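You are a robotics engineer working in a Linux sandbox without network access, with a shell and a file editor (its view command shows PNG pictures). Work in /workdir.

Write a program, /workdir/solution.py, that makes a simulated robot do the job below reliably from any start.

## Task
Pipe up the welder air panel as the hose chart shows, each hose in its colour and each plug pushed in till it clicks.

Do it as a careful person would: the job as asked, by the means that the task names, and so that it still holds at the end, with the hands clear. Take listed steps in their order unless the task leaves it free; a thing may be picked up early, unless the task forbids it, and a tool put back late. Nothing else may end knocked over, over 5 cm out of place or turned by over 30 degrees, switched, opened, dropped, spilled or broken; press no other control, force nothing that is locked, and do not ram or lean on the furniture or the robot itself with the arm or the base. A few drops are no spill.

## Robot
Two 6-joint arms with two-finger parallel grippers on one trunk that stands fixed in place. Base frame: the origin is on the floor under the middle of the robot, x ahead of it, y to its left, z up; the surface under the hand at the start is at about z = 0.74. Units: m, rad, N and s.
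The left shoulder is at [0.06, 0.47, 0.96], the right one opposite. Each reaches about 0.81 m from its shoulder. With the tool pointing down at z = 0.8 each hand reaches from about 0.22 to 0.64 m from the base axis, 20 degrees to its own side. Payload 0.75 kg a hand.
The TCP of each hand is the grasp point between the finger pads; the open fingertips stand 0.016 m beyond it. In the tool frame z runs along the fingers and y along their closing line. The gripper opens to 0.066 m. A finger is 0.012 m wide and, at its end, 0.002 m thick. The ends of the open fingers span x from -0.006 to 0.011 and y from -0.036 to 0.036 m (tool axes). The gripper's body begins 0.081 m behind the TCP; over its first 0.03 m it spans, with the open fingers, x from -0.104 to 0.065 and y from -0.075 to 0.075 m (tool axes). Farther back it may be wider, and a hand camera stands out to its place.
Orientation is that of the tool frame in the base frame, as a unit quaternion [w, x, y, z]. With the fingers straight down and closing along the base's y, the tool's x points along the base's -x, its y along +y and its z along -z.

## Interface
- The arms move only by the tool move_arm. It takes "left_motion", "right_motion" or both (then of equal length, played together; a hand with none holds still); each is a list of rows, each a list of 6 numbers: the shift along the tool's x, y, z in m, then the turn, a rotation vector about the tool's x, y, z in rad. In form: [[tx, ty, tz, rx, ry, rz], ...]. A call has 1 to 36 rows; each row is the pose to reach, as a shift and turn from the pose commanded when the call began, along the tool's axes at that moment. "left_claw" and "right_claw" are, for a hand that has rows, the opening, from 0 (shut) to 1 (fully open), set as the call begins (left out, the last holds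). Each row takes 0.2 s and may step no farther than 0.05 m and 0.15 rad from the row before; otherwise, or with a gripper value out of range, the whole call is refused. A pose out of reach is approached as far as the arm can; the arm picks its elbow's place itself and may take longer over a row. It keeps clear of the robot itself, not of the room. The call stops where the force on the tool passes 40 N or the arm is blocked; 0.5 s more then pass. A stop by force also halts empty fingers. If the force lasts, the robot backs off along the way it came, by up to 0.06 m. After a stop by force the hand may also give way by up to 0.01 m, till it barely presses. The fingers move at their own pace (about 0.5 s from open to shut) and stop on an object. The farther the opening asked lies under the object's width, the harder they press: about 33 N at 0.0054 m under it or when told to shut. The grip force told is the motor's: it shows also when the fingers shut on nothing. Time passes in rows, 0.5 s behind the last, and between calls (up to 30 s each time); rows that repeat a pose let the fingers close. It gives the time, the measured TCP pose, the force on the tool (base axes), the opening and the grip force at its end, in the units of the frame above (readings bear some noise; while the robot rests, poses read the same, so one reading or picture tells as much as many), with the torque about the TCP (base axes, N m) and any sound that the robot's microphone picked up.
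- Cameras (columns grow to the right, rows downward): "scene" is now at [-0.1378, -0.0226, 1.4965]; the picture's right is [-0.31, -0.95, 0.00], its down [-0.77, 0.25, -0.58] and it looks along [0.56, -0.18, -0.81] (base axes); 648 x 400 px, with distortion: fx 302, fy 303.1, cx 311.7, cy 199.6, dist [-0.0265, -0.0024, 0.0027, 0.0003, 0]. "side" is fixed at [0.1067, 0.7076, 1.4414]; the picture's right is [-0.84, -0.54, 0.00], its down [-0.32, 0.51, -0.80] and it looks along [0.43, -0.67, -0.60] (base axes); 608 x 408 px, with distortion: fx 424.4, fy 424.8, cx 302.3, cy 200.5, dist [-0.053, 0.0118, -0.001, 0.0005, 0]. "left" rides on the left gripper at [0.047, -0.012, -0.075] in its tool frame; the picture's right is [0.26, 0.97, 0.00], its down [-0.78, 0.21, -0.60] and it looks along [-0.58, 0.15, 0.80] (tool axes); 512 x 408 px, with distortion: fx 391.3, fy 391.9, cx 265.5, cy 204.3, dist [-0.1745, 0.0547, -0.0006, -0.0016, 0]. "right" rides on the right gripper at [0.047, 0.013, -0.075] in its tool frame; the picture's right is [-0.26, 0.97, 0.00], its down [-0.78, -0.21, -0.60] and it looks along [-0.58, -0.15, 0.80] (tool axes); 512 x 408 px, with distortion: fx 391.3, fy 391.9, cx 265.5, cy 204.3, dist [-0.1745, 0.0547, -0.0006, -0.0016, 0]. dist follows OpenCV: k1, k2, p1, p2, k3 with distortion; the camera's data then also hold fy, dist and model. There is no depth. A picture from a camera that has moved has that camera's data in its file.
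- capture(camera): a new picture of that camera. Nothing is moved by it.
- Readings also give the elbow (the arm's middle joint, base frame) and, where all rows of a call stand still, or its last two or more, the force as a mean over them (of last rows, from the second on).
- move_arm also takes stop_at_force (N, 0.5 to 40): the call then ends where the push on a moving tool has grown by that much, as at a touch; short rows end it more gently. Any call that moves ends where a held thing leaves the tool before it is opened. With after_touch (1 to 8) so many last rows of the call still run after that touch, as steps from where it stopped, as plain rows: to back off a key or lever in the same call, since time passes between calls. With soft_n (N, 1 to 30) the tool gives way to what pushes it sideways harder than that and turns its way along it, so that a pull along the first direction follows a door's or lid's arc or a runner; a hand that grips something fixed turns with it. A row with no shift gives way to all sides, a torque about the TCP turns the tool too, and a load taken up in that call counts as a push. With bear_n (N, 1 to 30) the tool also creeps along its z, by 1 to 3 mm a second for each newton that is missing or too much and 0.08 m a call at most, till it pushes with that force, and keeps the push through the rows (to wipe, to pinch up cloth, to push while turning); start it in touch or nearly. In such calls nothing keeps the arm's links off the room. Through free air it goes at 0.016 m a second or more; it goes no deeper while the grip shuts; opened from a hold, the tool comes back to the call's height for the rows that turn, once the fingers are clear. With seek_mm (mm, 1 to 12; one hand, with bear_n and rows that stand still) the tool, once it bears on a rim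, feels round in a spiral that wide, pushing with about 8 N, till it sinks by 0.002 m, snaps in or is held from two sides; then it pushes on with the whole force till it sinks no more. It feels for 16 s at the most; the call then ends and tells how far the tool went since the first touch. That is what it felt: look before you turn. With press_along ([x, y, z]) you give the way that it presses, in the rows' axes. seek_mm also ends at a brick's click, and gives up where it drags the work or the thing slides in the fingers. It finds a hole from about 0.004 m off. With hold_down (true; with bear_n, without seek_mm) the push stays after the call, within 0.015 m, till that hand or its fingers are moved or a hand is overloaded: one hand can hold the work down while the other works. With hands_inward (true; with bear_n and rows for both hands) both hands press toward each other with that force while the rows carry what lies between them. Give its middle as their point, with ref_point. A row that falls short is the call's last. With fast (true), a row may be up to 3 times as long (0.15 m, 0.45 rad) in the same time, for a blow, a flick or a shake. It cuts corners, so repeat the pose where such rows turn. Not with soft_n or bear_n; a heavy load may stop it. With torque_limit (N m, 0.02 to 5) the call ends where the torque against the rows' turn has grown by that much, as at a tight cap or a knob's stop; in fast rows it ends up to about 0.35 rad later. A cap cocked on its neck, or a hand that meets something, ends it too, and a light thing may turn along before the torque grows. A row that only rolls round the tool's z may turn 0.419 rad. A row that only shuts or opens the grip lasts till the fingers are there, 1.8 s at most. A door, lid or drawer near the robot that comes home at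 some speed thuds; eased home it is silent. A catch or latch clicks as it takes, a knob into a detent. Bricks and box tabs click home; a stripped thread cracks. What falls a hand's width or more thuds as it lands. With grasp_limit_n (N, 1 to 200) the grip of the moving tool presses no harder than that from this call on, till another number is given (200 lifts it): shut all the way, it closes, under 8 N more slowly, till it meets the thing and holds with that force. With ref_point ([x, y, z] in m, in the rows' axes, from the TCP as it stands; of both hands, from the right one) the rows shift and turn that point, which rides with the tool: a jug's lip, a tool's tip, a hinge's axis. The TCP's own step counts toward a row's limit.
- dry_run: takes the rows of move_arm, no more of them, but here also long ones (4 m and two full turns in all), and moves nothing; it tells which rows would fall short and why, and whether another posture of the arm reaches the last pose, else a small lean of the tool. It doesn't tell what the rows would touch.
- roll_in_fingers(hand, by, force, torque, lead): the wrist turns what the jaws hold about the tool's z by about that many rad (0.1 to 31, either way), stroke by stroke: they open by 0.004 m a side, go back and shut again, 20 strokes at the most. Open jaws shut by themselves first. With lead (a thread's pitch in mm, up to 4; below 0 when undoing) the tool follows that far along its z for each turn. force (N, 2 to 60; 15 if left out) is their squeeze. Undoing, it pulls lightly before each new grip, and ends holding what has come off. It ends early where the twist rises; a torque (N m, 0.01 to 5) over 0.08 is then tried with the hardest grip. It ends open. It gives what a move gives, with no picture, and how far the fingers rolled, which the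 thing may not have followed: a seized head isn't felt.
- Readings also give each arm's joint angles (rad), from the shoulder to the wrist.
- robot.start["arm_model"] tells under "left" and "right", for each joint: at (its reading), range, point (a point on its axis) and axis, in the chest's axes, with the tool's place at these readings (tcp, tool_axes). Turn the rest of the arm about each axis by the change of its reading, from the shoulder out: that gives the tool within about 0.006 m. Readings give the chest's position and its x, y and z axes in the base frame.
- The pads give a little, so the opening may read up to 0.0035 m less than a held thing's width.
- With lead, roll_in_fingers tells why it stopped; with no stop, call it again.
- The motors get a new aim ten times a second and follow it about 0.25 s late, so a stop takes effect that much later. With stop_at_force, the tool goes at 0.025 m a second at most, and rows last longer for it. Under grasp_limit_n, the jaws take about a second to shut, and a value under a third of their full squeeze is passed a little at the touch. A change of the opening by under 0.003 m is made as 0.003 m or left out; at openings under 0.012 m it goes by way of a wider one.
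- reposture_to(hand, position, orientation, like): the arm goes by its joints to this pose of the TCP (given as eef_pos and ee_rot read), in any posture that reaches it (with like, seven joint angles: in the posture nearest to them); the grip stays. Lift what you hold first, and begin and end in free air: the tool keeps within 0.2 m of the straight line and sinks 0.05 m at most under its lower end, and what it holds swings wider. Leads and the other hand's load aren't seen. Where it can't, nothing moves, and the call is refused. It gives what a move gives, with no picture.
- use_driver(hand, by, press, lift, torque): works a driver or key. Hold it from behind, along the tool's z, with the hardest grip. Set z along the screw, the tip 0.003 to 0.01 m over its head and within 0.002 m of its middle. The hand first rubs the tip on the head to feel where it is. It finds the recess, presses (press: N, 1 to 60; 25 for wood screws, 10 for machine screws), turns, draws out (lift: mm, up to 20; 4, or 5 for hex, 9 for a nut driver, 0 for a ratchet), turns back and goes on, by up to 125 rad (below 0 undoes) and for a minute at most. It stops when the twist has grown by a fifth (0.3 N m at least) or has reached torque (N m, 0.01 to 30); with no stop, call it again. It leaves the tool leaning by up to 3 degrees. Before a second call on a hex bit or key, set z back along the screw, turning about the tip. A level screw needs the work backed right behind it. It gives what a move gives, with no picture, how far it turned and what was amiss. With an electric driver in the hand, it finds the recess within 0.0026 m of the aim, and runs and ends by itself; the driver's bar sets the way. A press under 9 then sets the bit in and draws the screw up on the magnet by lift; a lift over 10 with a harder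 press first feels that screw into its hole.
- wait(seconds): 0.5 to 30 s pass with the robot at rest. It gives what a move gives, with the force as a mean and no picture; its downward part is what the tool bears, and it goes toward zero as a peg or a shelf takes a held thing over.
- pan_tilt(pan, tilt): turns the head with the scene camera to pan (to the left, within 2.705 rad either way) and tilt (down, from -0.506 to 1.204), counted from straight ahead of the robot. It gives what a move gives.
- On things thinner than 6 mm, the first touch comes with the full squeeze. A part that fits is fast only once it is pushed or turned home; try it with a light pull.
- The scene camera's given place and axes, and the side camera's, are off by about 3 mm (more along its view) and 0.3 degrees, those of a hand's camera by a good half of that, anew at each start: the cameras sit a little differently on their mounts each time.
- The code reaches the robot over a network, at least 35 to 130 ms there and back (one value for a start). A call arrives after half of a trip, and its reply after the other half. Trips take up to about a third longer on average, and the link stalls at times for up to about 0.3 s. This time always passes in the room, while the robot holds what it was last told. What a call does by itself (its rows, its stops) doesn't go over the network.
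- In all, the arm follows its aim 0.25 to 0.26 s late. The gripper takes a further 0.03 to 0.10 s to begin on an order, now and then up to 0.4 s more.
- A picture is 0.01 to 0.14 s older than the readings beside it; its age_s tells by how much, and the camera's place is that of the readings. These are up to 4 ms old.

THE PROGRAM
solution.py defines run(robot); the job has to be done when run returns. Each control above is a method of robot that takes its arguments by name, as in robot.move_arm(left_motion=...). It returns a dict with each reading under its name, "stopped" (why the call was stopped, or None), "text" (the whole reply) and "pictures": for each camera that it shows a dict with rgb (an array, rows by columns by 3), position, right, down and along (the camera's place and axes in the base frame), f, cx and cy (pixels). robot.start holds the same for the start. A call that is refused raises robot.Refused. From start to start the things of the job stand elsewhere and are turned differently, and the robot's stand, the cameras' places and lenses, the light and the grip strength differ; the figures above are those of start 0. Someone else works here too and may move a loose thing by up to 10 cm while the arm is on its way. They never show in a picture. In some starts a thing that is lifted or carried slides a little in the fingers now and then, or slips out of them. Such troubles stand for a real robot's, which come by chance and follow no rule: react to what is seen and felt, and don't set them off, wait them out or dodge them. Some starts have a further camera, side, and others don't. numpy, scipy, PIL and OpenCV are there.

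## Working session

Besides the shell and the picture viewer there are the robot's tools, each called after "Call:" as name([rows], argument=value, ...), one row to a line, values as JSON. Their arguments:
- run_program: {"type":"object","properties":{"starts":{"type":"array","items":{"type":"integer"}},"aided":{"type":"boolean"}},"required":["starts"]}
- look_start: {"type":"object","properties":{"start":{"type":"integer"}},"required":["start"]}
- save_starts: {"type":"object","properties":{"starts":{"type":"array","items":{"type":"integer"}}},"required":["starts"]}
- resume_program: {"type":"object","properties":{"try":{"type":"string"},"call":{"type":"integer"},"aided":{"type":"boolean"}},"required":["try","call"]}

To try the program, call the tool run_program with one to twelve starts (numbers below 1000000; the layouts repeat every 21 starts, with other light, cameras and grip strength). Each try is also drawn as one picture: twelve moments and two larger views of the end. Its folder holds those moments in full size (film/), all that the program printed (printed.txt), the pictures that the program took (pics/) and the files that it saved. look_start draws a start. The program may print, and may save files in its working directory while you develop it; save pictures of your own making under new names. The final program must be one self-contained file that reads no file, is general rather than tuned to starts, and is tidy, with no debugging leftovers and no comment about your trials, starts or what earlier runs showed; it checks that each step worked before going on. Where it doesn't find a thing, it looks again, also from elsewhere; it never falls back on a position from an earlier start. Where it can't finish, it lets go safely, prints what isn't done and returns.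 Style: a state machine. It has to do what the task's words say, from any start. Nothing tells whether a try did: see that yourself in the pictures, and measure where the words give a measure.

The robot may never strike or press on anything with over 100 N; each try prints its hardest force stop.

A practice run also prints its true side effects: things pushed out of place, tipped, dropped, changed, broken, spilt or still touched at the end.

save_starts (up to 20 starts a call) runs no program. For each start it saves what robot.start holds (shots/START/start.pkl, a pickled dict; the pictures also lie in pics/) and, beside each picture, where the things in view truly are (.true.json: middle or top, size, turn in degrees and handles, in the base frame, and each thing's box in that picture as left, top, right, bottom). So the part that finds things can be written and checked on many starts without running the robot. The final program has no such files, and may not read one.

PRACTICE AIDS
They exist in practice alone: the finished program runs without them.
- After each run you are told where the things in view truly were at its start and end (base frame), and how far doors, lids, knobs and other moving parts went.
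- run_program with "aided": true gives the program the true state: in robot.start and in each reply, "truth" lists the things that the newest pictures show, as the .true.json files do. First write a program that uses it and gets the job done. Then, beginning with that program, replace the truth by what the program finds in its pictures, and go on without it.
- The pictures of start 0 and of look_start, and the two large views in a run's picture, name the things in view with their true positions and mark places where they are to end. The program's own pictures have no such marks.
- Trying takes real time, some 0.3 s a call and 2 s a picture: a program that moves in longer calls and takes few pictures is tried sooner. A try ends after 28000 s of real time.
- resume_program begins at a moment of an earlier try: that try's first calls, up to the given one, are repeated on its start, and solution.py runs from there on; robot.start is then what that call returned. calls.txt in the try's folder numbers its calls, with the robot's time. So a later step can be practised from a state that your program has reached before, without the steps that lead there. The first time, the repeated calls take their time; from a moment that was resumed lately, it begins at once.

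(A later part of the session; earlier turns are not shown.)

```bash
cd /workdir; sed -n 1,130p src/d_plan.py
```

```text
# ---------------------------------------------------------------- planning a grasp

# The point of a plug's axis by which it is held, and where that lies in tool axes.
GRIP_STATION, GRIP = -7 * MM, np.array([2 * MM, 0, 12.4 * MM])
# The fingers' opening around a plug that rolls about, one that lies still, one in a tight spot, and a hose there.
WIDE_OPENING, GRIP_OPENING, TIGHT_OPENING, HOSE_OPENING = 44 * MM, 27 * MM, 21 * MM, 17 * MM
# What the opening reads when the fingers press on a sleeve, and how much that may vary.
GRIP_GAP, GRIP_PLAY = 14.5 * MM, 0.8 * MM
# The height of a plug's axis as it is carried over the others.
CARRY_Z = TABLE_Z + 85 * MM
RIGID = 2.0
# How near the fingertips can come to the robot's body.
NEAREST_X = 0.225
# The tilts, skews and openings with which a hose is taken: behind its plug, and when it has strayed, perhaps far off.
LEASH_HOLDS = (0, 0.25, 0.5), (0, -0.4, 0.4), (GRIP_OPENING, HOSE_OPENING)
FETCH_HOLDS = (0, 0.3, 0.55, 0.7, 0.85), (0, -0.4, 0.4, -0.75, 0.75), (WIDE_OPENING, GRIP_OPENING, HOSE_OPENING)


def hold(axis, tilt, roll=0.0):
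    """The tool's axes over a thing that points along axis, the fingers leaning forward by tilt."""
    return upright(axis) @ turn([roll, 0, 0]) @ turn([0, -tilt, 0]) @ np.diag([-1.0, 1, -1])


def backed(tool, distance):
    return shifted(tool, -distance * tool[:3, 2])


def grip_pose(plug, tilt, roll=0.0, skew=0.0):
    axes = turn(UP * skew) @ hold(plug.axis, tilt, roll)
    return pose(axes, plug.at(GRIP_STATION) - axes @ GRIP)


def port_pose(panel, port, held, depth, roll):
    """The tool's pose that has the held plug on the port's axis, its tip this deep inside."""
    axes = panel.frame[:3, :3] @ turn([roll, 0, 0]) @ held.axes().T
    return pose(axes, panel.ports[port] + depth * panel.inward - axes @ held.at(TIP))


def park_pose(arm):
    return pose(hold(AHEAD, 0), (0.30, 0.47 * arm.side, 0.97))


def raised(arm, tool, height, branch):
    """The tool's pose at this height, its wrist drawn toward the shoulder as far as the arm's reach demands."""
    high = shifted(tool, (height - tool[2, 3]) * UP)
    away = unit((high[:3, 3] - arm.chain.shoulder) * [1, 1, 0])
    options = [pose(turn(lean * np.cross(away, UP)) @ high[:3, :3], high[:3, 3] - 0.25 * lean * away)
               for lean in np.arange(0, 0.55, 0.06)]
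    costs = [strain(arm, [option], branch) + 2 * index for index, option in enumerate(options)]
    return options[np.argmin(costs)] if min(costs) < np.inf else tool


def view_pose(arm, point, distance, yaw=0.0):
    """An easy pose from which the hand's camera sees a point from this distance, after what it costs."""
    sight = place(arm.mount, distance * unit(np.array([0, -0.16, 1])))
    options = []
    for tilt, roll in itertools.product((-0.6, -0.4, -0.2, 0, 0.2), np.linspace(-0.45, 0.45, 7)):
        axes = hold(heading(yaw), tilt, roll)
        tool = pose(axes, point - axes @ sight)
        options.append((strain(arm, [tool], 1) + (tilt / 0.2) ** 2 + (roll / 0.3) ** 2, tool))
    return min(options, key=lambda option: option[0])


def strain(arm, tools, branch):
    """How awkward the worst of these poses is for the arm."""
    worst = 0.0
    for tool in tools:
        joints = arm.solve(tool, branch)
        if joints is None:
            return np.inf
        excess = [(0.5 - abs(joints[4])) / 0.12, (1.15 - joints[2]) / 0.22, (abs(joints[3]) - 1.7) / 0.4,
                  (abs(joints[5]) - 2.4) / 0.3, (joints[1] - 1.05) / 0.08, (joints[2] - 2.6) / 0.15,
                  (tool[2, 3] < 0.87) * (0.25 - backed(tool, 0.1)[0, 3]) / 0.01, (0.24 - tool[0, 3]) / 0.01]
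        worst = max(worst, np.sum(np.maximum(excess, 0) ** 2))
    return worst


def balls(points, radius, weight):
    """Obstacles as rows of (x, y, z, radius, how bad a touch is)."""
    return np.column_stack([points, np.tile([radius, weight], (len(points), 1))])


def panel_balls(panel):
    profile = [(0, -0.03), (0, -0.015), (0, 0), (0, 0.015), (0, 0.03), (0, 0.048), (0.008, 0.065), (0.008, 0.083),
               (0.008, 0.1), (0.03, 0.1), (0.06, 0.1), (0.13, 0.15), (0.13, 0.2), (0.13, 0.25)]
    points = [(x, y, z) for x, z in profile for y in np.arange(-0.385, 0.386, 0.007)]
    points += itertools.product(np.arange(0.01, PANEL_DEPTH, 0.01), (-0.39, 0.39), np.arange(-0.045, 0.1, 0.015))
    return balls(place(panel.frame, points), 0.0, RIGID)


def plug_balls(plug, seated):
    body = balls([plug.at(along * MM) for along in (-15, -8, 0, 8)], PLUG_RADIUS, RIGID if seated else 0.8)
    lengths = np.arange(-24, -85, -6) * MM
    strand = plug.seam + lengths[:, None] * plug.axis
    strand[:, 2] = np.maximum(strand[:, 2] - 5 * (lengths - BOOT_END) ** 2, TABLE_Z + 3 * MM)
    nipple = balls([plug.at(along * MM) for along in (18, 25)], 3.5 * MM, 0.8)
    return np.vstack([body, nipple, balls(strand, 3.5 * MM, 0.25)])


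def hovering_balls(strand):
    """The traced hose of a seated plug, which gives way the more, the farther it is from the boot."""
    rows = balls(strand[:, :3], HOSE_RADIUS, 0)
    rows[:, 4] = np.interp(np.arange(1, len(rows) + 1) * HOSE_STEP, (0.025, 0.05, 0.08), (1.9, 1, 0.3))
    return rows


def crowding(tool, opening, obstacles):
    """How badly the gripper meets the obstacles, or catches them, when it closes on a plug from this opening."""
    x, y, z = ((obstacles[:, :3] - tool[:3, 3]) @ tool[:3, :3]).T
    y, rise = np.abs(y) - opening / 2, np.clip((17 * MM - z) / (67 * MM), 0, 1.5)
    edgewise = np.max([-3 * MM - 19 * MM * rise - x, x - 7 * MM - 13 * MM * rise, z - 17 * MM], axis=0)
    fingers = np.maximum(edgewise, y - 1.5 * MM - 28.5 * MM * rise)
    body = np.max([-0.104 - x, x - 0.065, y + opening / 2 - 0.075, z + 0.081], axis=0)
    clearance = np.minimum(fingers, body) - obstacles[:, 3]
    if np.any((clearance < 0.5 * MM) & (obstacles[:, 4] >= RIGID)):
        return np.inf
    caught = np.maximum(edgewise, y) < 2 * MM + np.minimum(obstacles[:, 3], HOSE_RADIUS)
    touches = obstacles[:, 4] * (np.clip(4 * MM - clearance, 0, 9 * MM) / (2.5 * MM)) ** 2
    return np.max(touches, initial=0) + min(caught @ np.where(obstacles[:, 3] > 0, 12, 4), 28)


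def plan_insertion(arm, branch, held, panel, port, obstacles):
    """The best roll about the port's axis with which to push the held plug in, after its cost."""
    options = []
    for roll in np.linspace(-0.48, 0.48, 9):
        ready, home = (port_pose(panel, port, held, depth, roll) for depth in (-0.03, SEATED_DEPTH))
        cost = strain(arm, [ready, home, backed(home, 0.04)], branch) + (roll / 0.25) ** 2
        options.append((cost + crowding(home, TIGHT_OPENING, obstacles) if cost < np.inf else cost, roll))
    return min(options)
```

```bash
cd /workdir; sed -n 130,580p src/d_plan.py
```

```text
class Grasp(typing.NamedTuple):
    """A way to take a plug; skew turns the fingers from its heading, and they turn it along as they close.

    With a leash, the fingers take the hose that far behind the sleeve, as if a plug lay there.
    """

    cost: float
    arm: Arm
    branch: int
    tilt: float
    roll: float
    skew: float
    opening: float
    target: Plug
    leash: float = 0.0

    @property
    def on_bench(self):
        return bool(self.target.at(GRIP_STATION)[2] < REST_Z + (14 if self.leash else 6) * MM)

    def fingertips(self, tool):
        return np.vstack([place(tool, (FINGER[:3] + [0, self.opening / 2, 0]) * [1, side, 1]) for side in (-1, 1)])

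    def pose(self):
        """The tool's pose; on the bench, the fingertips go down to just over it."""
        tool = grip_pose(self.target, self.tilt, self.roll, self.skew)
        if not self.on_bench:
            return shifted(tool, -11 * MM * UP) if self.leash else tool
        return shifted(tool, (TABLE_Z + 1.2 * MM - self.fingertips(tool)[:, 2].min()) * UP)

    def way_in(self):
        """The poses by which the fingers come close, and those through which they then feel for the bench.

        In a tight spot they come down behind the sleeve and slide forward, so that they cannot land on a plug.
        """
        tool, touching = self.pose(), (4, 1.5, -0.5) + (-2.5, -4) * self.on_bench
        if self.on_bench and not self.leash and self.opening < GRIP_OPENING:
            coming = [shifted(tool, MM * (up * UP - back * self.target.axis)) for back, up in ((44, 21), (22, 10), (6, 6))]
        else:
            coming, touching = [backed(tool, 0.025), backed(tool, 0.015)], (8,) + touching
        return coming, [backed(tool, back * MM) for back in touching]

    def costed(self, obstacles):
        """The same, with the cost of the arm's posture and of what is in the way."""
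        tool = self.pose()
        cost = self.cost + crowding(tool, self.opening, obstacles)
        if cost < np.inf:
            cost += strain(self.arm, [tool, backed(tool, 0.04), shifted(tool, 0.07 * UP)], self.branch)
            cost += (max(NEAREST_X - self.fingertips(tool)[:, 0].min(), 0) / (4 * MM)) ** 2
        return self._replace(cost=cost)


def plan_grasps(arms, plug, panel, port, obstacles, restless):
    """The ways to take the plug, each costed together with pushing it into its port."""
    lying = plug.seam[2] < TABLE_Z + 3 * PLUG_RADIUS
    rolls = np.linspace(-1, 1, 5) * (0.12 if lying else 0.48)
    skews = (0,) if panel.depth(plug, port) > 0 else (0, -0.2, 0.2, -0.4, 0.4, -0.6, 0.6)
    openings = {WIDE_OPENING: 0, GRIP_OPENING: 3, TIGHT_OPENING: 5} if restless else {GRIP_OPENING: 0, TIGHT_OPENING: 1.5}
    nearby = obstacles[np.linalg.norm(obstacles[:, :2] - plug.seam[:2], axis=1) < 0.2]
    grasps = []
    for arm, branch, tilt in itertools.product(arms, (1, -1), np.arange(0.25, 0.86, 0.1)):
        held = plug.moved(np.linalg.inv(grip_pose(plug, tilt)))
        cost = min(plan_insertion(arm, branch, held, panel, port, obstacles)[0], 14)
        cost += ((tilt - 0.58) / 0.17) ** 2 + (branch < 0)
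        for roll, skew, opening in itertools.product(rolls, skews, openings):
            extra = (roll / rolls[-1]) ** 2 + (skew / 0.17) ** 2 + openings[opening]
            grasps.append(Grasp(cost + extra, arm, branch, tilt, roll, skew, opening + 0.025 * abs(skew), plug).costed(nearby))
    return grasps


def leashes(arm, colour, spot, cost, leash, holds, obstacles):
    """The ways to take a hose at a spot, given as point and heading; the openings come in the order of their liking."""
    axis, (tilts, skews, openings) = heading(spot[3]), holds
    target = Plug(colour, spot[:3] + (PLUG_RADIUS - HOSE_RADIUS) * UP - GRIP_STATION * axis, axis)
    nearby = obstacles[np.linalg.norm(obstacles[:, :2] - spot[:2], axis=1) < 0.3]
    return [Grasp(cost + (tilt / 0.3) ** 2 + (skew / 0.3) ** 2 + 1.5 * rank, arm, 1, tilt, 0.0, skew,
                  opening + 0.012 * abs(skew), target, leash).costed(nearby)
            for tilt, skew, (rank, opening) in itertools.product(tilts, skews, enumerate(openings))]


def plan_leashes(arm, plug, strand, obstacles):
    """The ways to take the traced hose behind a plug, where it shows well, and as a last resort the plug itself."""
    grasps = [Grasp(16 + (skew / 0.2) ** 2, arm, 1, tilt, 0.0, skew, GRIP_OPENING + 0.025 * abs(skew), plug).costed(obstacles)
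              for tilt, skew in itertools.product((0, 0.25, 0.5), (0, -0.3, 0.3, -0.6, 0.6))]
    for index in range(3, len(strand)):
        along = index * HOSE_STEP
        doubt = np.interp(strand[index - 2:index + 1, 4].mean(), (0.2, 0.45), (20, 0))
        doubt += np.interp(strand[:index, 4].mean(), (0.2, 0.45), (10, 0)) + ((along - RELAY_LEASH) / 0.04) ** 2
        grasps += leashes(arm, plug.colour, strand[index - 1], doubt, along + GRIP_STATION - BOOT_END, LEASH_HOLDS, obstacles)
    return grasps


def plan_fetches(arm, colour, spots, panel, obstacles):
    """The ways to take a stray hose at these spots, best where it is near the robot and far from the panel."""
    ahead, sideways, _ = panel.local(spots[:, :3]).T
    costs = (ahead - np.abs(sideways) / 2) / 0.015
    return [grasp for spot, cost in zip(spots, costs - costs.min()) for flip in (0, np.pi)
            for grasp in leashes(arm, colour, spot + [0, 0, 0, flip], cost, MM, FETCH_HOLDS, obstacles)]


def centred(view, target, reach):
    """A leash's target, moved sideways by up to reach onto the hose as a close picture shows it."""
    axes, shifts = upright(target.axis), np.arange(-reach, reach + MM / 2, MM)
    points = target.at(GRIP_STATION) - (PLUG_RADIUS - HOSE_RADIUS) * UP + shifts[:, None] * axes[:, 1]
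    yaws = np.full(len(shifts), np.arctan2(axes[1, 0], axes[0, 0]))
    shown = np.mean([ridge([view], target.colour, points + along * MM * axes[:, 0], yaws) for along in (-4, 0, 4)], axis=0)
    shown = ndimage.gaussian_filter1d(shown, 1.2, mode="nearest") - (0.4 * shifts / reach) ** 2
    return target.moved(pose(position=shifts[shown.argmax()] * axes[:, 1]))


def holding(held, plug, lift):
    """The tool's pose that has the held plug this far over the place of another."""
    axes = upright(plug.axis) @ held.axes().T
    return pose(axes, plug.seam + lift * UP - axes @ held.seam)


def laying(arm, plug):
    """The hold with which to lay a leashed plug down here: the present one, or another tilt if that is easier."""
    options = [(0, arm.held)]
    for tilt, cost in ((0, 0), (0.2, 2), (0.4, 4)):
        axes = hold(AHEAD, tilt).T @ arm.held.axes().T
        options.append((cost, arm.held.moved(pose(axes, GRIP - axes @ GRIP))))
    return min(options, key=lambda option: option[0] + strain(arm, [holding(option[1], plug, 0)], arm.branch))[1]


def relay_path(arm, panel, goal, landing):
    """The poses that lift a hose clear of the bench, and lay it down with its plugs at goal and landing.

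    The other plug hangs below and comes down first; the hand then draws back and aside.
    """
    plug, (back, lane, _) = arm.held.moved(arm.tool), panel.local(goal.seam)
    side = np.sign((landing.seam - goal.seam) @ panel.left)
    spots = [Plug(plug.colour, plug.seam - (panel.local(plug.seam)[0] + 0.1) * panel.inward, plug.axis)]
    spots += [lying(panel, plug.colour, back + ahead, lane + side * aside)
              for ahead, aside in ((0.07, 0.08), (0.08, 0.08), (0.06, 0.05), (0.03, 0.005), (0, 0))]
    held = laying(arm, goal)
    tools = [holding(held, spot, lift) for spot, lift in zip(spots, (0.27, 0.27, 0.175, 0.125, 0.065, 5 * MM))]
    return [shifted(arm.tool, 0.04 * UP)] + [raised(arm, tool, tool[2, 3], arm.branch) for tool in tools[:3]] + tools[3:]


# ---------------------------------------------------------------- planning the order

# The lanes in which a hose may be laid out of the way, how far from the panel its plugs then lie,
# and how far behind the boot it is best held for that.
LANES, LANE_DISTANCE, RELAY_LEASH = np.arange(-0.5, 0.51, 0.04), 0.14, 0.08


class End:
    """One end of a hose: the port that it is meant for, and what is known of its plug.

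    It is fresh while nothing was moved since it was seen, and stirred from a grasp of its hose until it is seen.
    It is tried while it may stick in its port, and clicked from its latch's click until it is touched or seen to be out.
    It is restless once it was seen to roll about, tangled once it was given up until its hose is laid anew,
    and recalled while it is to be pulled out of its port again.
    It is laid from when its hose was laid anew until it is sought, and caught if it had then stayed behind.
    It is strayed from when its hose was seen beside the panel until that is fetched or sought again.
    Snags are the setbacks since its hose was last fetched or laid anew, and attempts the points at which it was grasped.
    """

    def __init__(self, colour, port, panel):
        self.colour, self.port, self.partner = colour, port, None
        self.plug = lying(panel, colour, -0.12, Panel.SIDEWAYS[port])
        self.seated = self.fresh = self.stirred = self.tried = self.clicked = False
        self.restless = self.tangled = self.recalled = self.caught = self.strayed = False
        self.setbacks = self.snags = self.relays = self.restarts = self.pushes = self.doubts = self.looks = 0
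        self.lost, self.laid, self.attempts = True, False, []

    def __str__(self):
        return f"{self.colour} plug for port {self.port + 1}"

    def see(self, plug):
        if self.laid:
            self.caught = np.linalg.norm(plug.seam - self.plug.seam) > 0.13
        self.plug, self.fresh = plug, True
        self.lost = self.laid = self.stirred = False

    def claim(self, plug, view):
        """How good its claim to a plug in a picture is.

        A lost end accepts one far away, but leaves to other ends what is theirs. One that was not stirred
        is likely to be where it was, the more so if the picture does not show that place.
        """
        distance = np.linalg.norm(plug.seam - self.expected.seam)
        if self.lost:
            return plug.score - 0.47 - distance ** 2 / 0.8
        inertia = 0 if self.stirred else 0.08 if view.visible(view.project(self.plug.seam)) else 0.2
        return plug.score - 0.45 - distance ** 2 / 0.06 - inertia * min(distance / 0.04, 1)

    def set_back(self):
        self.setbacks, self.snags = self.setbacks + 1, self.snags + 1

    def reopen(self, pushes):
        """Takes a seated end up again, as one that was pushed so often in vain."""
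        self.seated, self.fresh, self.tried, self.pushes = False, False, True, pushes

    def repeats(self, grasp):
        """How often it was grasped at about this point before."""
        point = grasp.target.at(GRIP_STATION)
        return sum(max(1 - np.linalg.norm(point - attempt) / 0.04, 0) for attempt in self.attempts)

    @property
    def expected(self):
        """Where to look for its plug: a lost one lies near the hose's other plug."""
        return self.partner.plug if self.lost and not self.partner.lost else self.plug

    @property
    def shunned(self):
        """Whether its hose is better lifted by the other end: a plug that is caught comes free only by its own."""
        return self.tangled if self.caught == self.partner.caught else self.partner.caught

    @property
    def waiting(self):
        return not self.seated and self.setbacks <= PATIENCE


class Step(typing.NamedTuple):
    """How to begin a loose hose: this end's plug goes into a port or, without one, to a goal on the bench.

    The hose's other plug is expected to come to lie at landing.
    """

    end: End
    port: typing.Optional[int]
    goal: Plug
    landing: Plug
    arm: typing.Optional[Arm] = None


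def lying(panel, colour, ahead, sideways, yaw=0.0):
    """A plug on the bench, placed in the panel's frame."""
    return Plug(colour, np.append(place(panel.frame, (ahead, sideways, 0))[:2], REST_Z), turn(UP * yaw) @ panel.inward)


def trailing(panel, colour, port, spread, least=0.0):
    """How a hose's loose plug lies when it is this far to the left of the port that holds the other one."""
    distance = np.interp(abs(spread), (0.075, 0.135, 0.18), (0.028, 0.075, 0.15))
    yaw = np.sign(spread) * np.interp(abs(spread), (0.045, 0.1, 0.135, 0.18), (0, 0.52, 0.78, 1.2))
    return lying(panel, colour, -max(distance, least), Panel.SIDEWAYS[port] + spread, yaw)


def course(first, second):
    """Points of the bench over which the hose with these two plugs runs."""
    share = np.linspace(0, 1, 48)[:, None]
    weights = np.hstack([(1 - share) ** 3, 3 * (1 - share) ** 2 * share, 3 * (1 - share) * share ** 2, share ** 3])
    curves = [weights @ [first.seam, first.at(-leg), second.at(-leg), second.seam] for leg in np.arange(0.05, 0.3, 0.02)]
    curve = min(curves, key=lambda points: abs(np.linalg.norm(np.diff(points, axis=0), axis=1).sum() - HOSE_LENGTH))
    return np.vstack([first.at(TIP), first.at(BARREL_END), curve, second.at(BARREL_END), second.at(TIP)])


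def gaps(points, courses):
    """How near each course comes to these points, as seen from above."""
    return cdist(points[:, :2], np.vstack(courses)[:, :2]).min(0).reshape(len(courses), -1).min(1)


def closeness(points, courses, reach):
    """For each course, from 0 to 1, how near it comes to these points."""
    return np.clip(1 - gaps(points, courses) / reach, 0, 1) ** 2


def body(plug):
    return np.linspace(plug.at(SLEEVE_END), plug.at(TIP), 6)


def postures(arms, plug, rolls=(0.08,)):
    """The strain of holding the plug, for each of the arms' usual ways to do so, with the best of these rolls."""
    return np.array([min(strain(arm, [grip_pose(plug, tilt, -arm.side * roll)], branch) + (roll / 0.3) ** 2 for roll in rolls)
                     + (branch < 0) for arm in arms for tilt in (0.4, 0.6, 0.8) for branch in (1, -1)])


def port_postures(arms, panel, port):
    return postures(arms, panel.seated(None, port), (-0.3, 0, 0.24, 0.48))


def leash_strain(arm, plug, lifts):
    """The strain of holding the hose behind a plug at these heights."""
    tools = [grip_pose(plug.moved(pose(position=(BOOT_END - length) * plug.axis)), tilt)
             for length in (0.045, RELAY_LEASH) for tilt in (0, 0.35)]
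    return min(strain(arm, [shifted(tool, lift * UP) for lift in lifts], 1) for tool in tools)


def stretch(first, second):
    """How awkward it is to bring a plug from one place to another, from the postures at both."""
    return min(np.maximum(first, second).min(), 25)


class Planner:
    """Plans the order of the loose hoses, and which of them are first laid into another lane.

    A piped hose hovers over the bench, so no plug may come to be taken from under or close beside one.
    A loose hose is not moved while another lies across it, nor laid near the other one of its colour.
    Each hose has a lie: its present one, or a lane. A choice names the lie of every loose hose.
    """

    def __init__(self, ends, crossings, panel, arms):
        self.panel, self.arms = panel, arms
        hoses = [(end, end.partner) for end in ends if end.port < end.partner.port]
        self.hoses = [hose for hose in hoses if all(end.waiting for end in hose)]
        self.lies = [[end.plug for end in hose] for hose in self.hoses]
        self.lies += [[lying(panel, None, -LANE_DISTANCE, lane + side * 0.012) for side in (1, -1)] for lane in LANES]
        begun = [hose for hose in hoses if hose not in self.hoses]
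        piped = [[panel.seated(end.colour, end.port) for end in hose] for hose in self.hoses]
        piped += [[end.plug for end in hose] for hose in begun]
        self.taken = np.array([[-1, -1]] * len(self.lies) + [[end.port for end in hose] for hose in self.hoses + begun])
        self.courses = [course(*plugs) for plugs in self.lies + piped]
        self.hovers = np.arange(len(self.courses)) >= len(self.lies)
        self.fixed = np.arange(len(self.lies) + len(self.hoses), len(self.courses))
        self.overlaps = np.array([closeness(points, self.courses, 0.04) for points in self.courses])
        self.burdens = self.weigh(crossings)
        self.in_port = [port_postures(arms, panel, port) for port in range(len(panel.ports))]
        self.in_lie = [[postures(arms, plug) for plug in lie] for lie in self.lies]
        self.on_leash = [[{arm: leash_strain(arm, plug, (0, 0.04 if plug.colour else 0.15)) for arm in arms} for plug in lie]
                         for lie in self.lies]
        for name in ("trailing", "at_foot", "routes", "relay", "order"):
            setattr(self, name, functools.cache(getattr(self, name)))

    def weigh(self, crossings):
        """For each loose hose, from 0 to 2, how much more each other one lies across it than under it."""
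        count = len(self.hoses)
        counts, colours = np.zeros((count, count)), np.array([hose[0].colour for hose in self.hoses])
        for *pair, point in crossings:
            upper, lower = (np.where(colours == colour, gaps(point[None], self.courses[:count]), np.inf) for colour in pair)
            counts[lower.argmin(), upper.argmin()] += max(upper.min(), lower.min()) < 0.05
        return np.clip(counts - counts.T, 0, 2)

    def trailing(self, port, spread):
        plug = trailing(self.panel, None, port, spread)
        return plug, postures(self.arms, plug), closeness(body(plug), self.courses, 0.085)

    def at_foot(self, port, side):
        """For each course, the share of the panel's foot to this side of a port at which it bars the fingers."""
        plugs = [lying(self.panel, None, -0.045, Panel.SIDEWAYS[port] + side * spread) for spread in (0.03, 0.06, 0.09, 0.12)]
        return np.mean([np.interp(gaps(body(plug), self.courses), (0.028, 0.048), (1, 0)) for plug in plugs], axis=0)

    def side(self, lie, first):
        """To which side of this one of its plugs the other one lies: 1 for left, -1 for right."""
        plug, other = self.lies[lie][first], self.lies[lie][1 - first]
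        return 1 if (other.seam - plug.seam) @ upright(plug.axis)[:, 1] > 0 else -1

    def routes(self, index, lie):
        """The ways to begin a hose from a lie: steps, their own costs, and what each other course adds to them.

        The other plug slides forward in its lane, or rolls on to the panel's foot. If its port is on the
        far side of the first, the legs will cross, so the ports in between should be piped by then.
        """
        steps, costs, tables, panel = [], [], [], self.panel
        ports = sorted(end.port for end in self.hoses[index])
        inside = np.any((self.taken > ports[0]) & (self.taken < ports[1]), axis=1)
        for (first, end), (port, other_port) in itertools.product(enumerate(self.hoses[index]), (ports, ports[::-1])):
            plug, other, side = self.lies[lie][first], self.lies[lie][1 - first], self.side(lie, first)
            apart, crossed = side * (other.seam - panel.ports[port]) @ panel.left, side * (other_port - port) > 0
            landing, on_landing, beside = self.trailing(port, side * np.interp(apart, (0, 0.2), (0.04, 0.13)).round(2))
            steps.append(Step(end, port, panel.seated(end.colour, port), Plug(end.colour, landing.seam, landing.axis)))
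            cramped = np.clip(2 - np.linalg.norm(plug.seam - other.seam) / 0.017, 0, 1)
            remote = np.interp(panel.local(np.array([plug.seam, other.seam]))[:, 0].min(), (-0.27, -0.21), (18, 0))
            costs.append(stretch(self.in_lie[lie][first], self.in_port[port])
                         + stretch(on_landing, self.in_port[other_port])
                         + np.interp(apart, (-0.05, 0.025, 0.06, 0.12, 0.25, 0.5), (16, 7, 3, 0, 0, 10))
                         + crossed * (1.5 + 8 * inside.sum()) + cramped + remote
                         + (lie == index) * (3 * end.snags + 2 * end.lost + 20 * (end.tangled or end.partner.tangled)))
            sweep = np.linspace(other.seam, landing.seam, 12)
            tables.append(closeness(body(plug), self.courses, 0.055) * np.where(self.hovers, 18, 5)
                          + beside * np.where(self.hovers, 14, 3)
                          + self.at_foot(port, side) * np.where(self.hovers, 9, 0.5)
                          + closeness(sweep, self.courses, 0.03) * np.where(self.hovers, 4, 2)
                          + self.overlaps[lie] * np.where(self.hovers, 2, 1) - 8 * crossed * inside)
        return steps, np.array(costs), np.array(tables)

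    def relay(self, index, lie):
        """The best way to lay a hose into a lane, after its cost."""
        options, hose = [], self.hoses[index]
        twins = [end.plug for other in self.hoses for end in other if other is not hose and end.colour == hose[0].colour]
        for (first, end), arm in itertools.product(enumerate(hose), self.arms):
            second = int(self.side(index, first) > 0)
            goal, landing = (Plug(end.colour, self.lies[lie][k].seam, self.panel.inward) for k in (second, 1 - second))
            cost = 3 + 4 * end.relays + 0.5 * end.snags + 4 * end.shunned + 4 * end.lost
            cost += np.linalg.norm(goal.seam - end.plug.seam) / 0.3 + 1.5 * max(end.snags - end.partner.snags, 0)
            cost += self.on_leash[index][first][arm] + self.on_leash[lie][second][arm]
            cost += sum(np.interp(np.linalg.norm(goal.seam - twin.seam), (0.1, 0.2), (5, 0)) for twin in twins)
            options.append((cost, Step(end, None, goal, landing, arm)))
        return min(options, key=lambda option: option[0])

    def order(self, choice):
        """The cost of a choice with the best order of piping, and the step that this order begins with."""
        count = len(choice)
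        each, subsets = np.arange(count), np.arange(2 ** count)
        done, moved, costs = subsets >> each[:, None] & 1, each != choice, []
        burdens = self.burdens * ~moved
        for index, lie in enumerate(choice):
            _, own, table = self.routes(index, lie)
            others = (each != index)[:, None]
            loose = table[:, choice] + 4 * burdens[index] * ~moved[index]
            cost = loose @ (others * (1 - done)) + table[:, len(self.lies) + each] @ (others * done)
            costs.append(np.where(done[index], np.inf, cost + (own + table[:, self.fixed].sum(1))[:, None]))
        costs, rest = np.array(costs), np.zeros(len(subsets))
        for _ in each:
            totals = costs + 0.99 * rest[subsets | 1 << each[:, None]][:, None]
            rest = np.append(totals.min((0, 1))[:-1], 0)
        index, first = np.unravel_index(totals[..., 0].argmin(), totals.shape[:2])

        final, present = (self.overlaps[np.ix_(choice, lies)] * (1 - np.eye(count)) for lies in (choice, each))
        clashes = final[moved].sum() + np.minimum(present, present.T)[moved].sum()
        relays = sum(self.relay(index, choice[index])[0] for index in each[moved]) + 8 * burdens[moved].sum()
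        return rest[0] + relays + 5 * clashes, self.routes(index, choice[index])[0][first]

    def next_step(self):
        """Searches the choices, with one relay more each round, and gives the first step of the best."""
        count = len(self.hoses)
        best = tuple(range(count))
        beam = [best]
        for _ in range(min(count, 5)):
            wider = {choice[:index] + (lie,) + choice[index + 1:] for choice in beam for index in range(count)
                     for lie in range(count, len(self.lies)) if self.relay(index, lie)[0] < 30}
            beam = sorted(sorted(wider), key=lambda choice: self.order(choice)[0])[:10]
            best = min([best] + beam, key=lambda choice: self.order(choice)[0])
        moved = [index for index in range(count) if best[index] != index]
        if not moved:
            return self.order(best)[1]
        index = min(moved, key=lambda index: np.delete(self.overlaps[best[index], :count], index).sum()
                    + 2 * self.burdens[index, moved].sum())
        return self.relay(index, best[index])[1]


def plan_rest(arm, end, panel, arms, others, obstacles, chance):
    """A free place on the bench for the held plug.

    With the hose's other plug in its port, it rolls back to the panel's foot the less, the farther it is swung aside.
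    """
    home = port_postures(arms, panel, end.port)
    courses = [course(other.plug, other.partner.plug) for other in others]
    weights = [16 if other.seated or other.partner.seated else 5 for other in others]
    options = []
    for spread, least in itertools.product(np.arange(-0.18, 0.19, 0.01), (0.07, 0.1, 0.13)):
        if end.partner.seated:
            plug = trailing(panel, end.colour, end.partner.port, spread, least)
            cost = np.interp(abs(spread), (0, 0.05, 0.11, 0.16), (14, 6, 3, 0))
        else:
            plug = lying(panel, end.colour, -least, Panel.SIDEWAYS[end.port] + spread / 2)
            cost = (0.13 - least) / 0.015
        tool = holding(arm.held, plug, 2 * MM)
        cost += strain(arm, [tool, shifted(tool, 0.07 * UP)], arm.branch) + min(crowding(tool, 0.035, obstacles), 60)
        cost += stretch(postures(arms, plug), home) + closeness(body(plug), courses, 0.07) @ weights
        cost += abs((tool - arm.tool)[1, 3]) / 0.06 + min(end.setbacks, 3) * chance.random()
        options.append((cost, plug))
    return min(options, key=lambda option: option[0])[1]
```

View /workdir/pics/b.png

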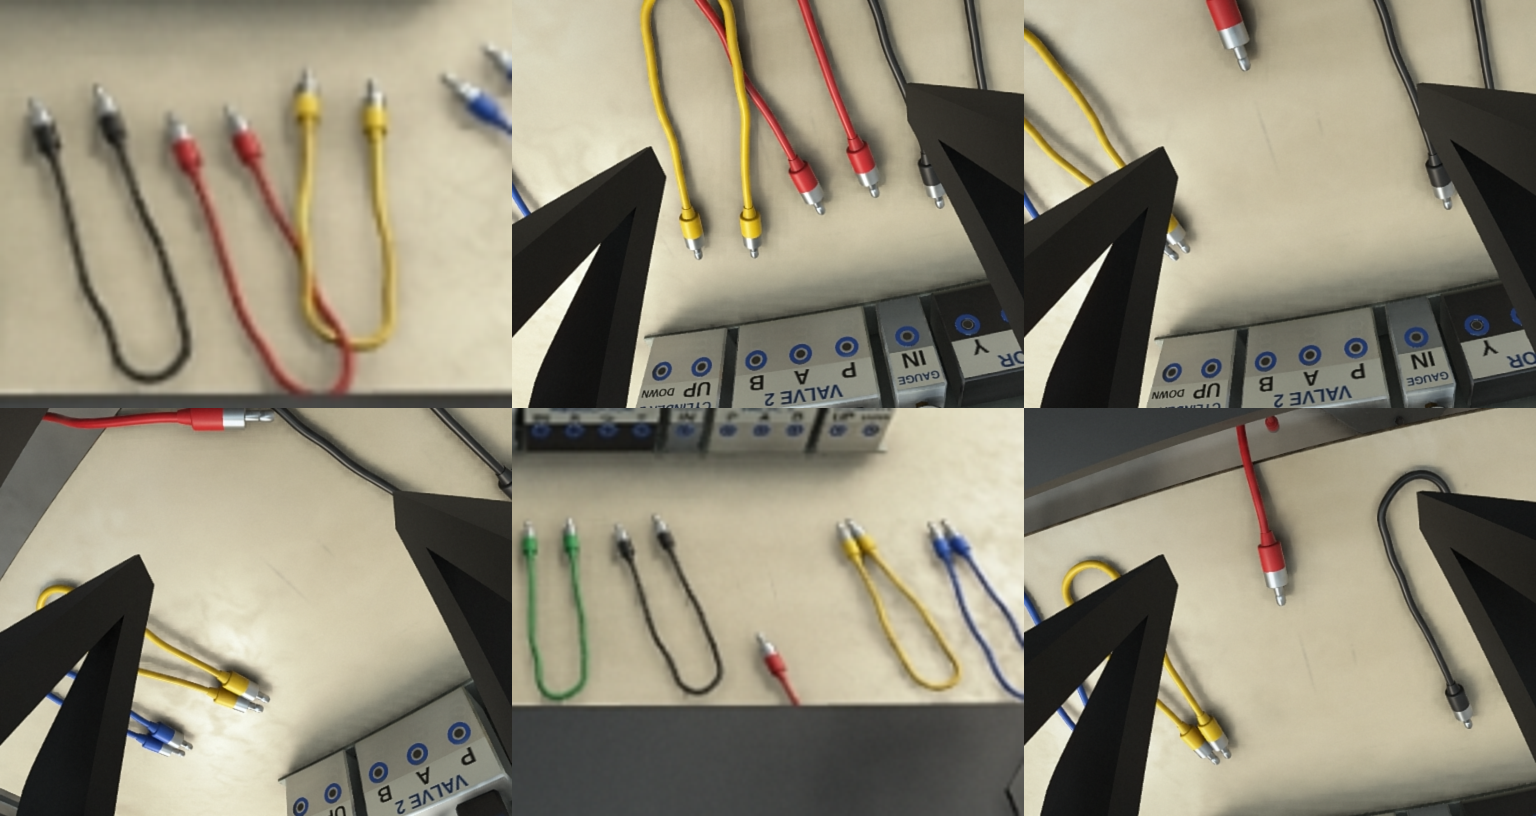

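```bash
cd /workdir; grep -n "def find_crossings" -A48 src/b_plug.py; grep -n "def spot_hose" -A25 src/b_*.py; cat dev/mkres2.py; cat dev/lib.py | head -60
```

```text
341:def find_crossings(view, panel):
342-    """Where the picture shows one hose lying across another, as (upper colour, lower colour, point)."""
343-    grid = np.mgrid[-0.36:-0.01:2 * MM, -BENCH_END:BENCH_END:2 * MM, -PORT_HEIGHT:0].reshape(3, -1).T
344-    bench = place(panel.frame, grid + HOSE_RADIUS * UP)
345-    bench = bench[view.visible(view.project(bench))]
346-    pixels = view.project(bench)
347-    on = {colour: sample(view.colour(colour), pixels) > 0.7 for colour in COLOURS}
348-    near = {colour: sample(ndimage.maximum_filter(view.colour(colour), 31), pixels) > 0.7 for colour in COLOURS}
349-    for upper, lower in itertools.permutations(COLOURS, 2):
350-        spots = bench[on[upper] & near[lower]]
351-        if len(spots) == 0:
352-            continue
353-        shown = np.max([lying_across(view, upper, lower, spots, yaw) for yaw in np.radians(np.arange(0, 180, 10))], axis=0)
354-        while shown.max() > 0.53:
355-            point = spots[shown.argmax()]
356-            shown[np.linalg.norm(spots - point, axis=1) < CROSSING_SIZE] = 0
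357-            yield upper, lower, point
358-
359-
360-def spot_hose(view, colour, panel, taken):
361-    """Up to three points of the bench, away from those that are taken, at which a head picture shows this colour."""
362-    grid = np.moveaxis(np.mgrid[-0.36:-0.015:3 * MM, -0.5:0.5:3 * MM, -PORT_HEIGHT:0][..., 0], 0, -1)
363-    points = place(panel.frame, grid + PLUG_RADIUS * UP)
364-    shade = view.colour(colour) - sum(view.colour(other) for other in COLOURS if other not in (colour, "black"))
365-    shown = ndimage.gaussian_filter(ndimage.white_tophat(sample(shade.clip(0), view.project(points)), 11), 1.5)
366-    points, shown = points[shown > 0.12], shown[shown > 0.12]
367-    shown[cdist(points[:, :2], taken[:, :2]).min(1, initial=np.inf) < 0.04] = 0
368-    spots = []
369-    while len(spots) < 3 and shown.any():
370-        spots.append(points[shown.argmax()])
371-        shown[np.linalg.norm(points - spots[-1], axis=1) < 0.08] = 0
372-    return spots
373-
374-
375-def find_stray(view, colour, panel):
376-    """Where the picture shows a hose of this colour on the bench to the panel's sides, as rows of point and heading."""
377-    corners = itertools.product((0, PANEL_DEPTH), (-PANEL_END, PANEL_END), (-PORT_HEIGHT, PANEL_TOP - PORT_HEIGHT))
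378-    view = copy.deepcopy(view)
379-    view.hide(place(panel.frame, list(corners)), 2)
380-    grid = np.mgrid[-0.3:0.26:2 * MM, -BENCH_END:BENCH_END:2 * MM, -PORT_HEIGHT:0].reshape(3, -1).T
381-    spots = place(panel.frame, grid[np.abs(grid[:, 1]) > PANEL_END] + HOSE_RADIUS * UP)
382-    spots = spots[sample(view.colour(colour) * view.open, view.project(spots)) > 0.6]
383-    yaws = np.radians(np.arange(0, 180, 12))
384-    shown = np.array([np.min([ridge([view], colour, spots + along * MM * heading(yaw), np.full(len(spots), yaw))
385-                              for along in (-8, -4, 0, 4, 8)], axis=0) for yaw in yaws])
386-    rows = []
387-    while shown.max(initial=0) > 0.62:
388-        way, best = np.unravel_index(shown.argmax(), shown.shape)
389-        rows.append([*spots[best], yaws[way]])
src/b_plug.py:360:def spot_hose(view, colour, panel, taken):
src/b_plug.py-361-    """Up to three points of the bench, away from those that are taken, at which a head picture shows this colour."""
src/b_plug.py-362-    grid = np.moveaxis(np.mgrid[-0.36:-0.015:3 * MM, -0.5:0.5:3 * MM, -PORT_HEIGHT:0][..., 0], 0, -1)
src/b_plug.py-363-    points = place(panel.frame, grid + PLUG_RADIUS * UP)
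src/b_plug.py-364-    shade = view.colour(colour) - sum(view.colour(other) for other in COLOURS if other not in (colour, "black"))
src/b_plug.py-365-    shown = ndimage.gaussian_filter(ndimage.white_tophat(sample(shade.clip(0), view.project(points)), 11), 1.5)
src/b_plug.py-366-    points, shown = points[shown > 0.12], shown[shown > 0.12]
src/b_plug.py-367-    shown[cdist(points[:, :2], taken[:, :2]).min(1, initial=np.inf) < 0.04] = 0
src/b_plug.py-368-    spots = []
src/b_plug.py-369-    while len(spots) < 3 and shown.any():
src/b_plug.py-370-        spots.append(points[shown.argmax()])
src/b_plug.py-371-        shown[np.linalg.norm(points - spots[-1], axis=1) < 0.08] = 0
src/b_plug.py-372-    return spots
src/b_plug.py-373-
src/b_plug.py-374-
src/b_plug.py-375-def find_stray(view, colour, panel):
src/b_plug.py-376-    """Where the picture shows a hose of this colour on the bench to the panel's sides, as rows of point and heading."""
src/b_plug.py-377-    corners = itertools.product((0, PANEL_DEPTH), (-PANEL_END, PANEL_END), (-PORT_HEIGHT, PANEL_TOP - PORT_HEIGHT))
src/b_plug.py-378-    view = copy.deepcopy(view)
src/b_plug.py-379-    view.hide(place(panel.frame, list(corners)), 2)
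src/b_plug.py-380-    grid = np.mgrid[-0.3:0.26:2 * MM, -BENCH_END:BENCH_END:2 * MM, -PORT_HEIGHT:0].reshape(3, -1).T
src/b_plug.py-381-    spots = place(panel.frame, grid[np.abs(grid[:, 1]) > PANEL_END] + HOSE_RADIUS * UP)
src/b_plug.py-382-    spots = spots[sample(view.colour(colour) * view.open, view.project(spots)) > 0.6]
src/b_plug.py-383-    yaws = np.radians(np.arange(0, 180, 12))
src/b_plug.py-384-    shown = np.array([np.min([ridge([view], colour, spots + along * MM * heading(yaw), np.full(len(spots), yaw))
src/b_plug.py-385-                              for along in (-8, -4, 0, 4, 8)], axis=0) for yaw in yaws])
from lib import *
import replay as RP
import _core
run,start,call=sys.argv[1],int(sys.argv[2]),int(sys.argv[3]); hand,seated,body=sys.argv[4],eval(sys.argv[5]),sys.argv[6]
cals=[]; ini=Calibration.__init__
def keep(s,p): ini(s,p); cals.append(s)
Calibration.__init__=keep
for r in RP.replay(run,start,call): pass
st=dict(pickle.load(open(f'/workdir/shots/{start}/start.pkl','rb'))); st['pictures']={c:dict(p,rgb=np.zeros((8,8,3),np.uint8).tolist()) for c,p in st['pictures'].items()}
st=json.loads(json.dumps(st,default=lambda a:np.asarray(a).tolist()))
open('/workdir/dev/xr.py','w').write('''
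_ST=%r
_init=Job.__init__
def _ini(j,robot):
    now=robot.start; robot.start=_ST; _init(j,robot)
    for a in j.arms: a.take(now); a.aim=a.resting(a.joints)
Job.__init__=_ini
def _read(j):
    _REC.job=j
    j.calibration=Calibration(np.zeros(4)); j.calibration.state=np.array(%r); j.calibration.spread*=0.05
    for a in j.arms: a.calibration=j.calibration
    for colour,ports in (('blue',(0,3)),('red',(1,2)),('yellow',(4,7)),('black',(5,6)),('green',(8,10)),('yellow',(9,11)),('red',(12,15)),('blue',(13,14))):
        a,b=(End(colour,p,j.panel) for p in ports); a.partner,b.partner=b,a; j.ends+=[a,b]
    E={e.port:e for e in j.ends}; j.arm=j.arms[HANDS.index(%r)]
    for p in %r:
        E[p].seated=E[p].clicked=True; E[p].lost=False; E[p].plug=j.panel.seated(E[p].colour,p); j.entered.add(p)
    def put(p,x,y,yaw=0): E[p].plug=lying(j.panel,E[p].colour,x*MM,y*MM,np.radians(yaw)); E[p].lost=False
%s
Job.read=_read
Job.inspect=lambda j: State.FINISH
'''%(st,cals[0].state.tolist(),hand,seated,'\n'.join('    '+l for l in body.split('\n'))))
print(cals[0].state.round(4))
import sys,glob,pickle,time,json
sys.path.insert(0,'/workdir/dev')
import importlib.util
open('/workdir/dev/_core.py','w').write(''.join(open(f).read() for f in sorted(glob.glob('/workdir/src/[a-z]_*.py'))))
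from _core import *
from mont import mont
np.set_printoptions(precision=4,suppress=True,linewidth=170)
def loadlog(d): return pickle.load(open(('/workdir/runs/'+d if '/' not in d else d)+'/log.pkl','rb'))
def pic(entry,c=None):
    ps=entry[2]['pictures']; c=c or list(ps)[0]; p=dict(ps[c])
    p['rgb']=cv2.imdecode(np.frombuffer(p['rgb'],np.uint8),1); return p
class Fake:
    def __init__(s,start): s.start=start
def bgr(view): return np.ascontiguousarray((view.rgb[...,::-1]*255).astype(np.uint8))
def draw(im,view,plug,k=1,text=None):
    pts,_,c=outline(plug,view.eye); pts=place(pose(upright(plug.axis),plug.seam),pts)
    for u,cc in zip(view.project(pts),c): cv2.circle(im,tuple(np.round(((u+.5)*k-.5)*8).astype(int)),8,(255,0,255) if cc else (255,255,0),-1,cv2.LINE_AA,3)
    cv2.putText(im,text or '%.2f'%plug.score,tuple((view.project(plug.seam)*k+[15,0]).astype(int)),0,0.5,(0,0,255),1)
def tplugs(truth):
    out=[]
    for t in truth:
        if 'plug' in t['name']:
            a=heading(np.radians(t['yaw']+90),np.radians(90-t['tilt'])); out.append(Plug(t['name'].split()[0],np.array(t['centre'])-0.001*a,a))
    return out
def views(run):
    V=pickle.load(open('/workdir/runs/%s/views.pkl'%run,'rb'))
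    class D(dict):
        def __getitem__(s,i):
            import copy; v=copy.copy(dict.__getitem__(s,i)); v.rgb=v.rgb.astype(np.float32)/255; v.smooth=cv2.GaussianBlur(v.rgb,(0,0),0.6); v.open=v.open.astype(np.float32); v.maps={}; return v
    return D(V)
def crop(view,centre,half=(70,95),k=3):
    c=np.round(centre).astype(int); im=(np.clip(view.rgb[...,::-1]*1.3,0,1)**0.75*255).astype(np.uint8)
    im=cv2.copyMakeBorder(im,200,200,200,200,0)[c[1]+200-half[1]:c[1]+200+half[1],c[0]+200-half[0]:c[0]+200+half[0]]
    im=cv2.resize(im,None,fx=k,fy=k,interpolation=cv2.INTER_CUBIC); o=c-np.array(half)
    def dot(us,col,r=8):
        for u in np.reshape(us,(-1,2)): cv2.circle(im,tuple(np.round(((u-o+.5)*k-.5)*8).astype(int).tolist()),r,col,-1,cv2.LINE_AA,3)
    return im,dot

def overlay(v,p,half=(60,85),k=3,text=''):
    im,dot=crop(v,v.project(p.at(-0.004)),half,k); pts,_,cc=outline(p,v.eye); u=v.project(place(pose(upright(p.axis),p.seam),pts)); vis=v.visible(u)
    dot(u[vis&cc],(255,0,255),10); dot(u[vis&~cc],(255,255,0),10); dot(u[~vis],(0,0,255),6); cv2.putText(im,text,(3,16),0,0.55,(0,255,255),2); return im

def views(run):
    return pickle.load(open('/workdir/runs/%s/views.pkl'%run,'rb'))
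_LOGS={}
def getview(run,i,hide=True):
    if run not in _LOGS: _LOGS[run]=(loadlog(run),views(run))
    L,V=_LOGS[run]; d=V[i]; v=View(pic(L[i])); v.frame,v.tool,v.rings=d['frame'],d['tool'],[]; panel=Panel(*d['panel'])
    for side in (-1,1): v.hide(place(v.tool,(FINGER+[0,d['gap']/2,0])*[1,side,1]),4)
    if hide:
        for c,p in d['seated']:
            for corners in panel.seated(c,p).hulls(): v.hide(corners,1)
    return v,panel,d
def noted(run,colour=None):
    import re
    out=[]; i=None
    for l in open('/workdir/runs/%s/trace.txt'%run):
        m=re.match(r'\s+#(\d+) look',l)
        if m: i=int(m.group(1))
        m=re.match(r'\s+(\*?)(\d+) (\w+) \[(\S+) (\S+) (\S+)\]/(\S+)/(\S+) s(\S+)',l)
```

```bash
cd /workdir/dev; cat replay.py | head -50; ls ../shots | tr '\n' ' '; ls -d ../runs/*_start{20,41,62,83,104,125,146,167,188} 2>/dev/null
```

```text
"""Views of a final-build run, rebuilt offline from its pictures."""
from lib import *
from PIL import Image
def key(f): return int(f.split('/')[-1].split('_')[0])
def load(f):
    d=json.load(open(f[:-4]+'.json')); d['rgb']=np.array(Image.open(f).convert('RGB')); return d
def replay(run,start,upto=10**9):
    import os
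    fs=[f for f in sorted(glob.glob(f'/workdir/runs/{run}/pics/*.png'),key=key) if key(f)>0]
    caps=[l.split() for l in open(f'/workdir/runs/{run}/calls.txt') if 'capture' in l]
    class R:
        def capture(s,camera): return {'pictures':{camera:s.pic}}
    r=R(); r.start=pickle.load(open(f'/workdir/shots/{start}/start.pkl','rb'))
    arms={h:Arm(r,h) for h in HANDS}; cal=None
    for f,c in zip(fs,caps):
        if int(c[0])>upto: return
        cam=f.split('_')[-1][:-4]; r.pic=load(f)
        if cam=='scene':
            if cal is None:
                cal=Calibration(find_panel(View(r.pic)))
                for a in arms.values(): a.calibration=cal
            continue
        a=arms[cam]; tool=View(r.pic).frame@np.linalg.inv(a.mount)
        a.branch=1; a.gap=0.066 if tool[2,3]>0.86 else 0.036
        v=a.look(); yield int(c[0]),float(c[1]),v,cal.panel
0 1 10 11 12 13 14 15 16 161 17 18 19 192 2 3 4 5 6 7 8 9 ../runs/017_start62
../runs/019_start83
../runs/022_start104
../runs/028_start125
../runs/037_start146
../runs/038_start167
../runs/041_start188
```

Call:
save_starts(starts=[209])

```text
shots/209: start.pkl, pics/000_scene.true.json, pics/000_right.true.json, pics/000_left.true.json, pics/000_side.true.json
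```

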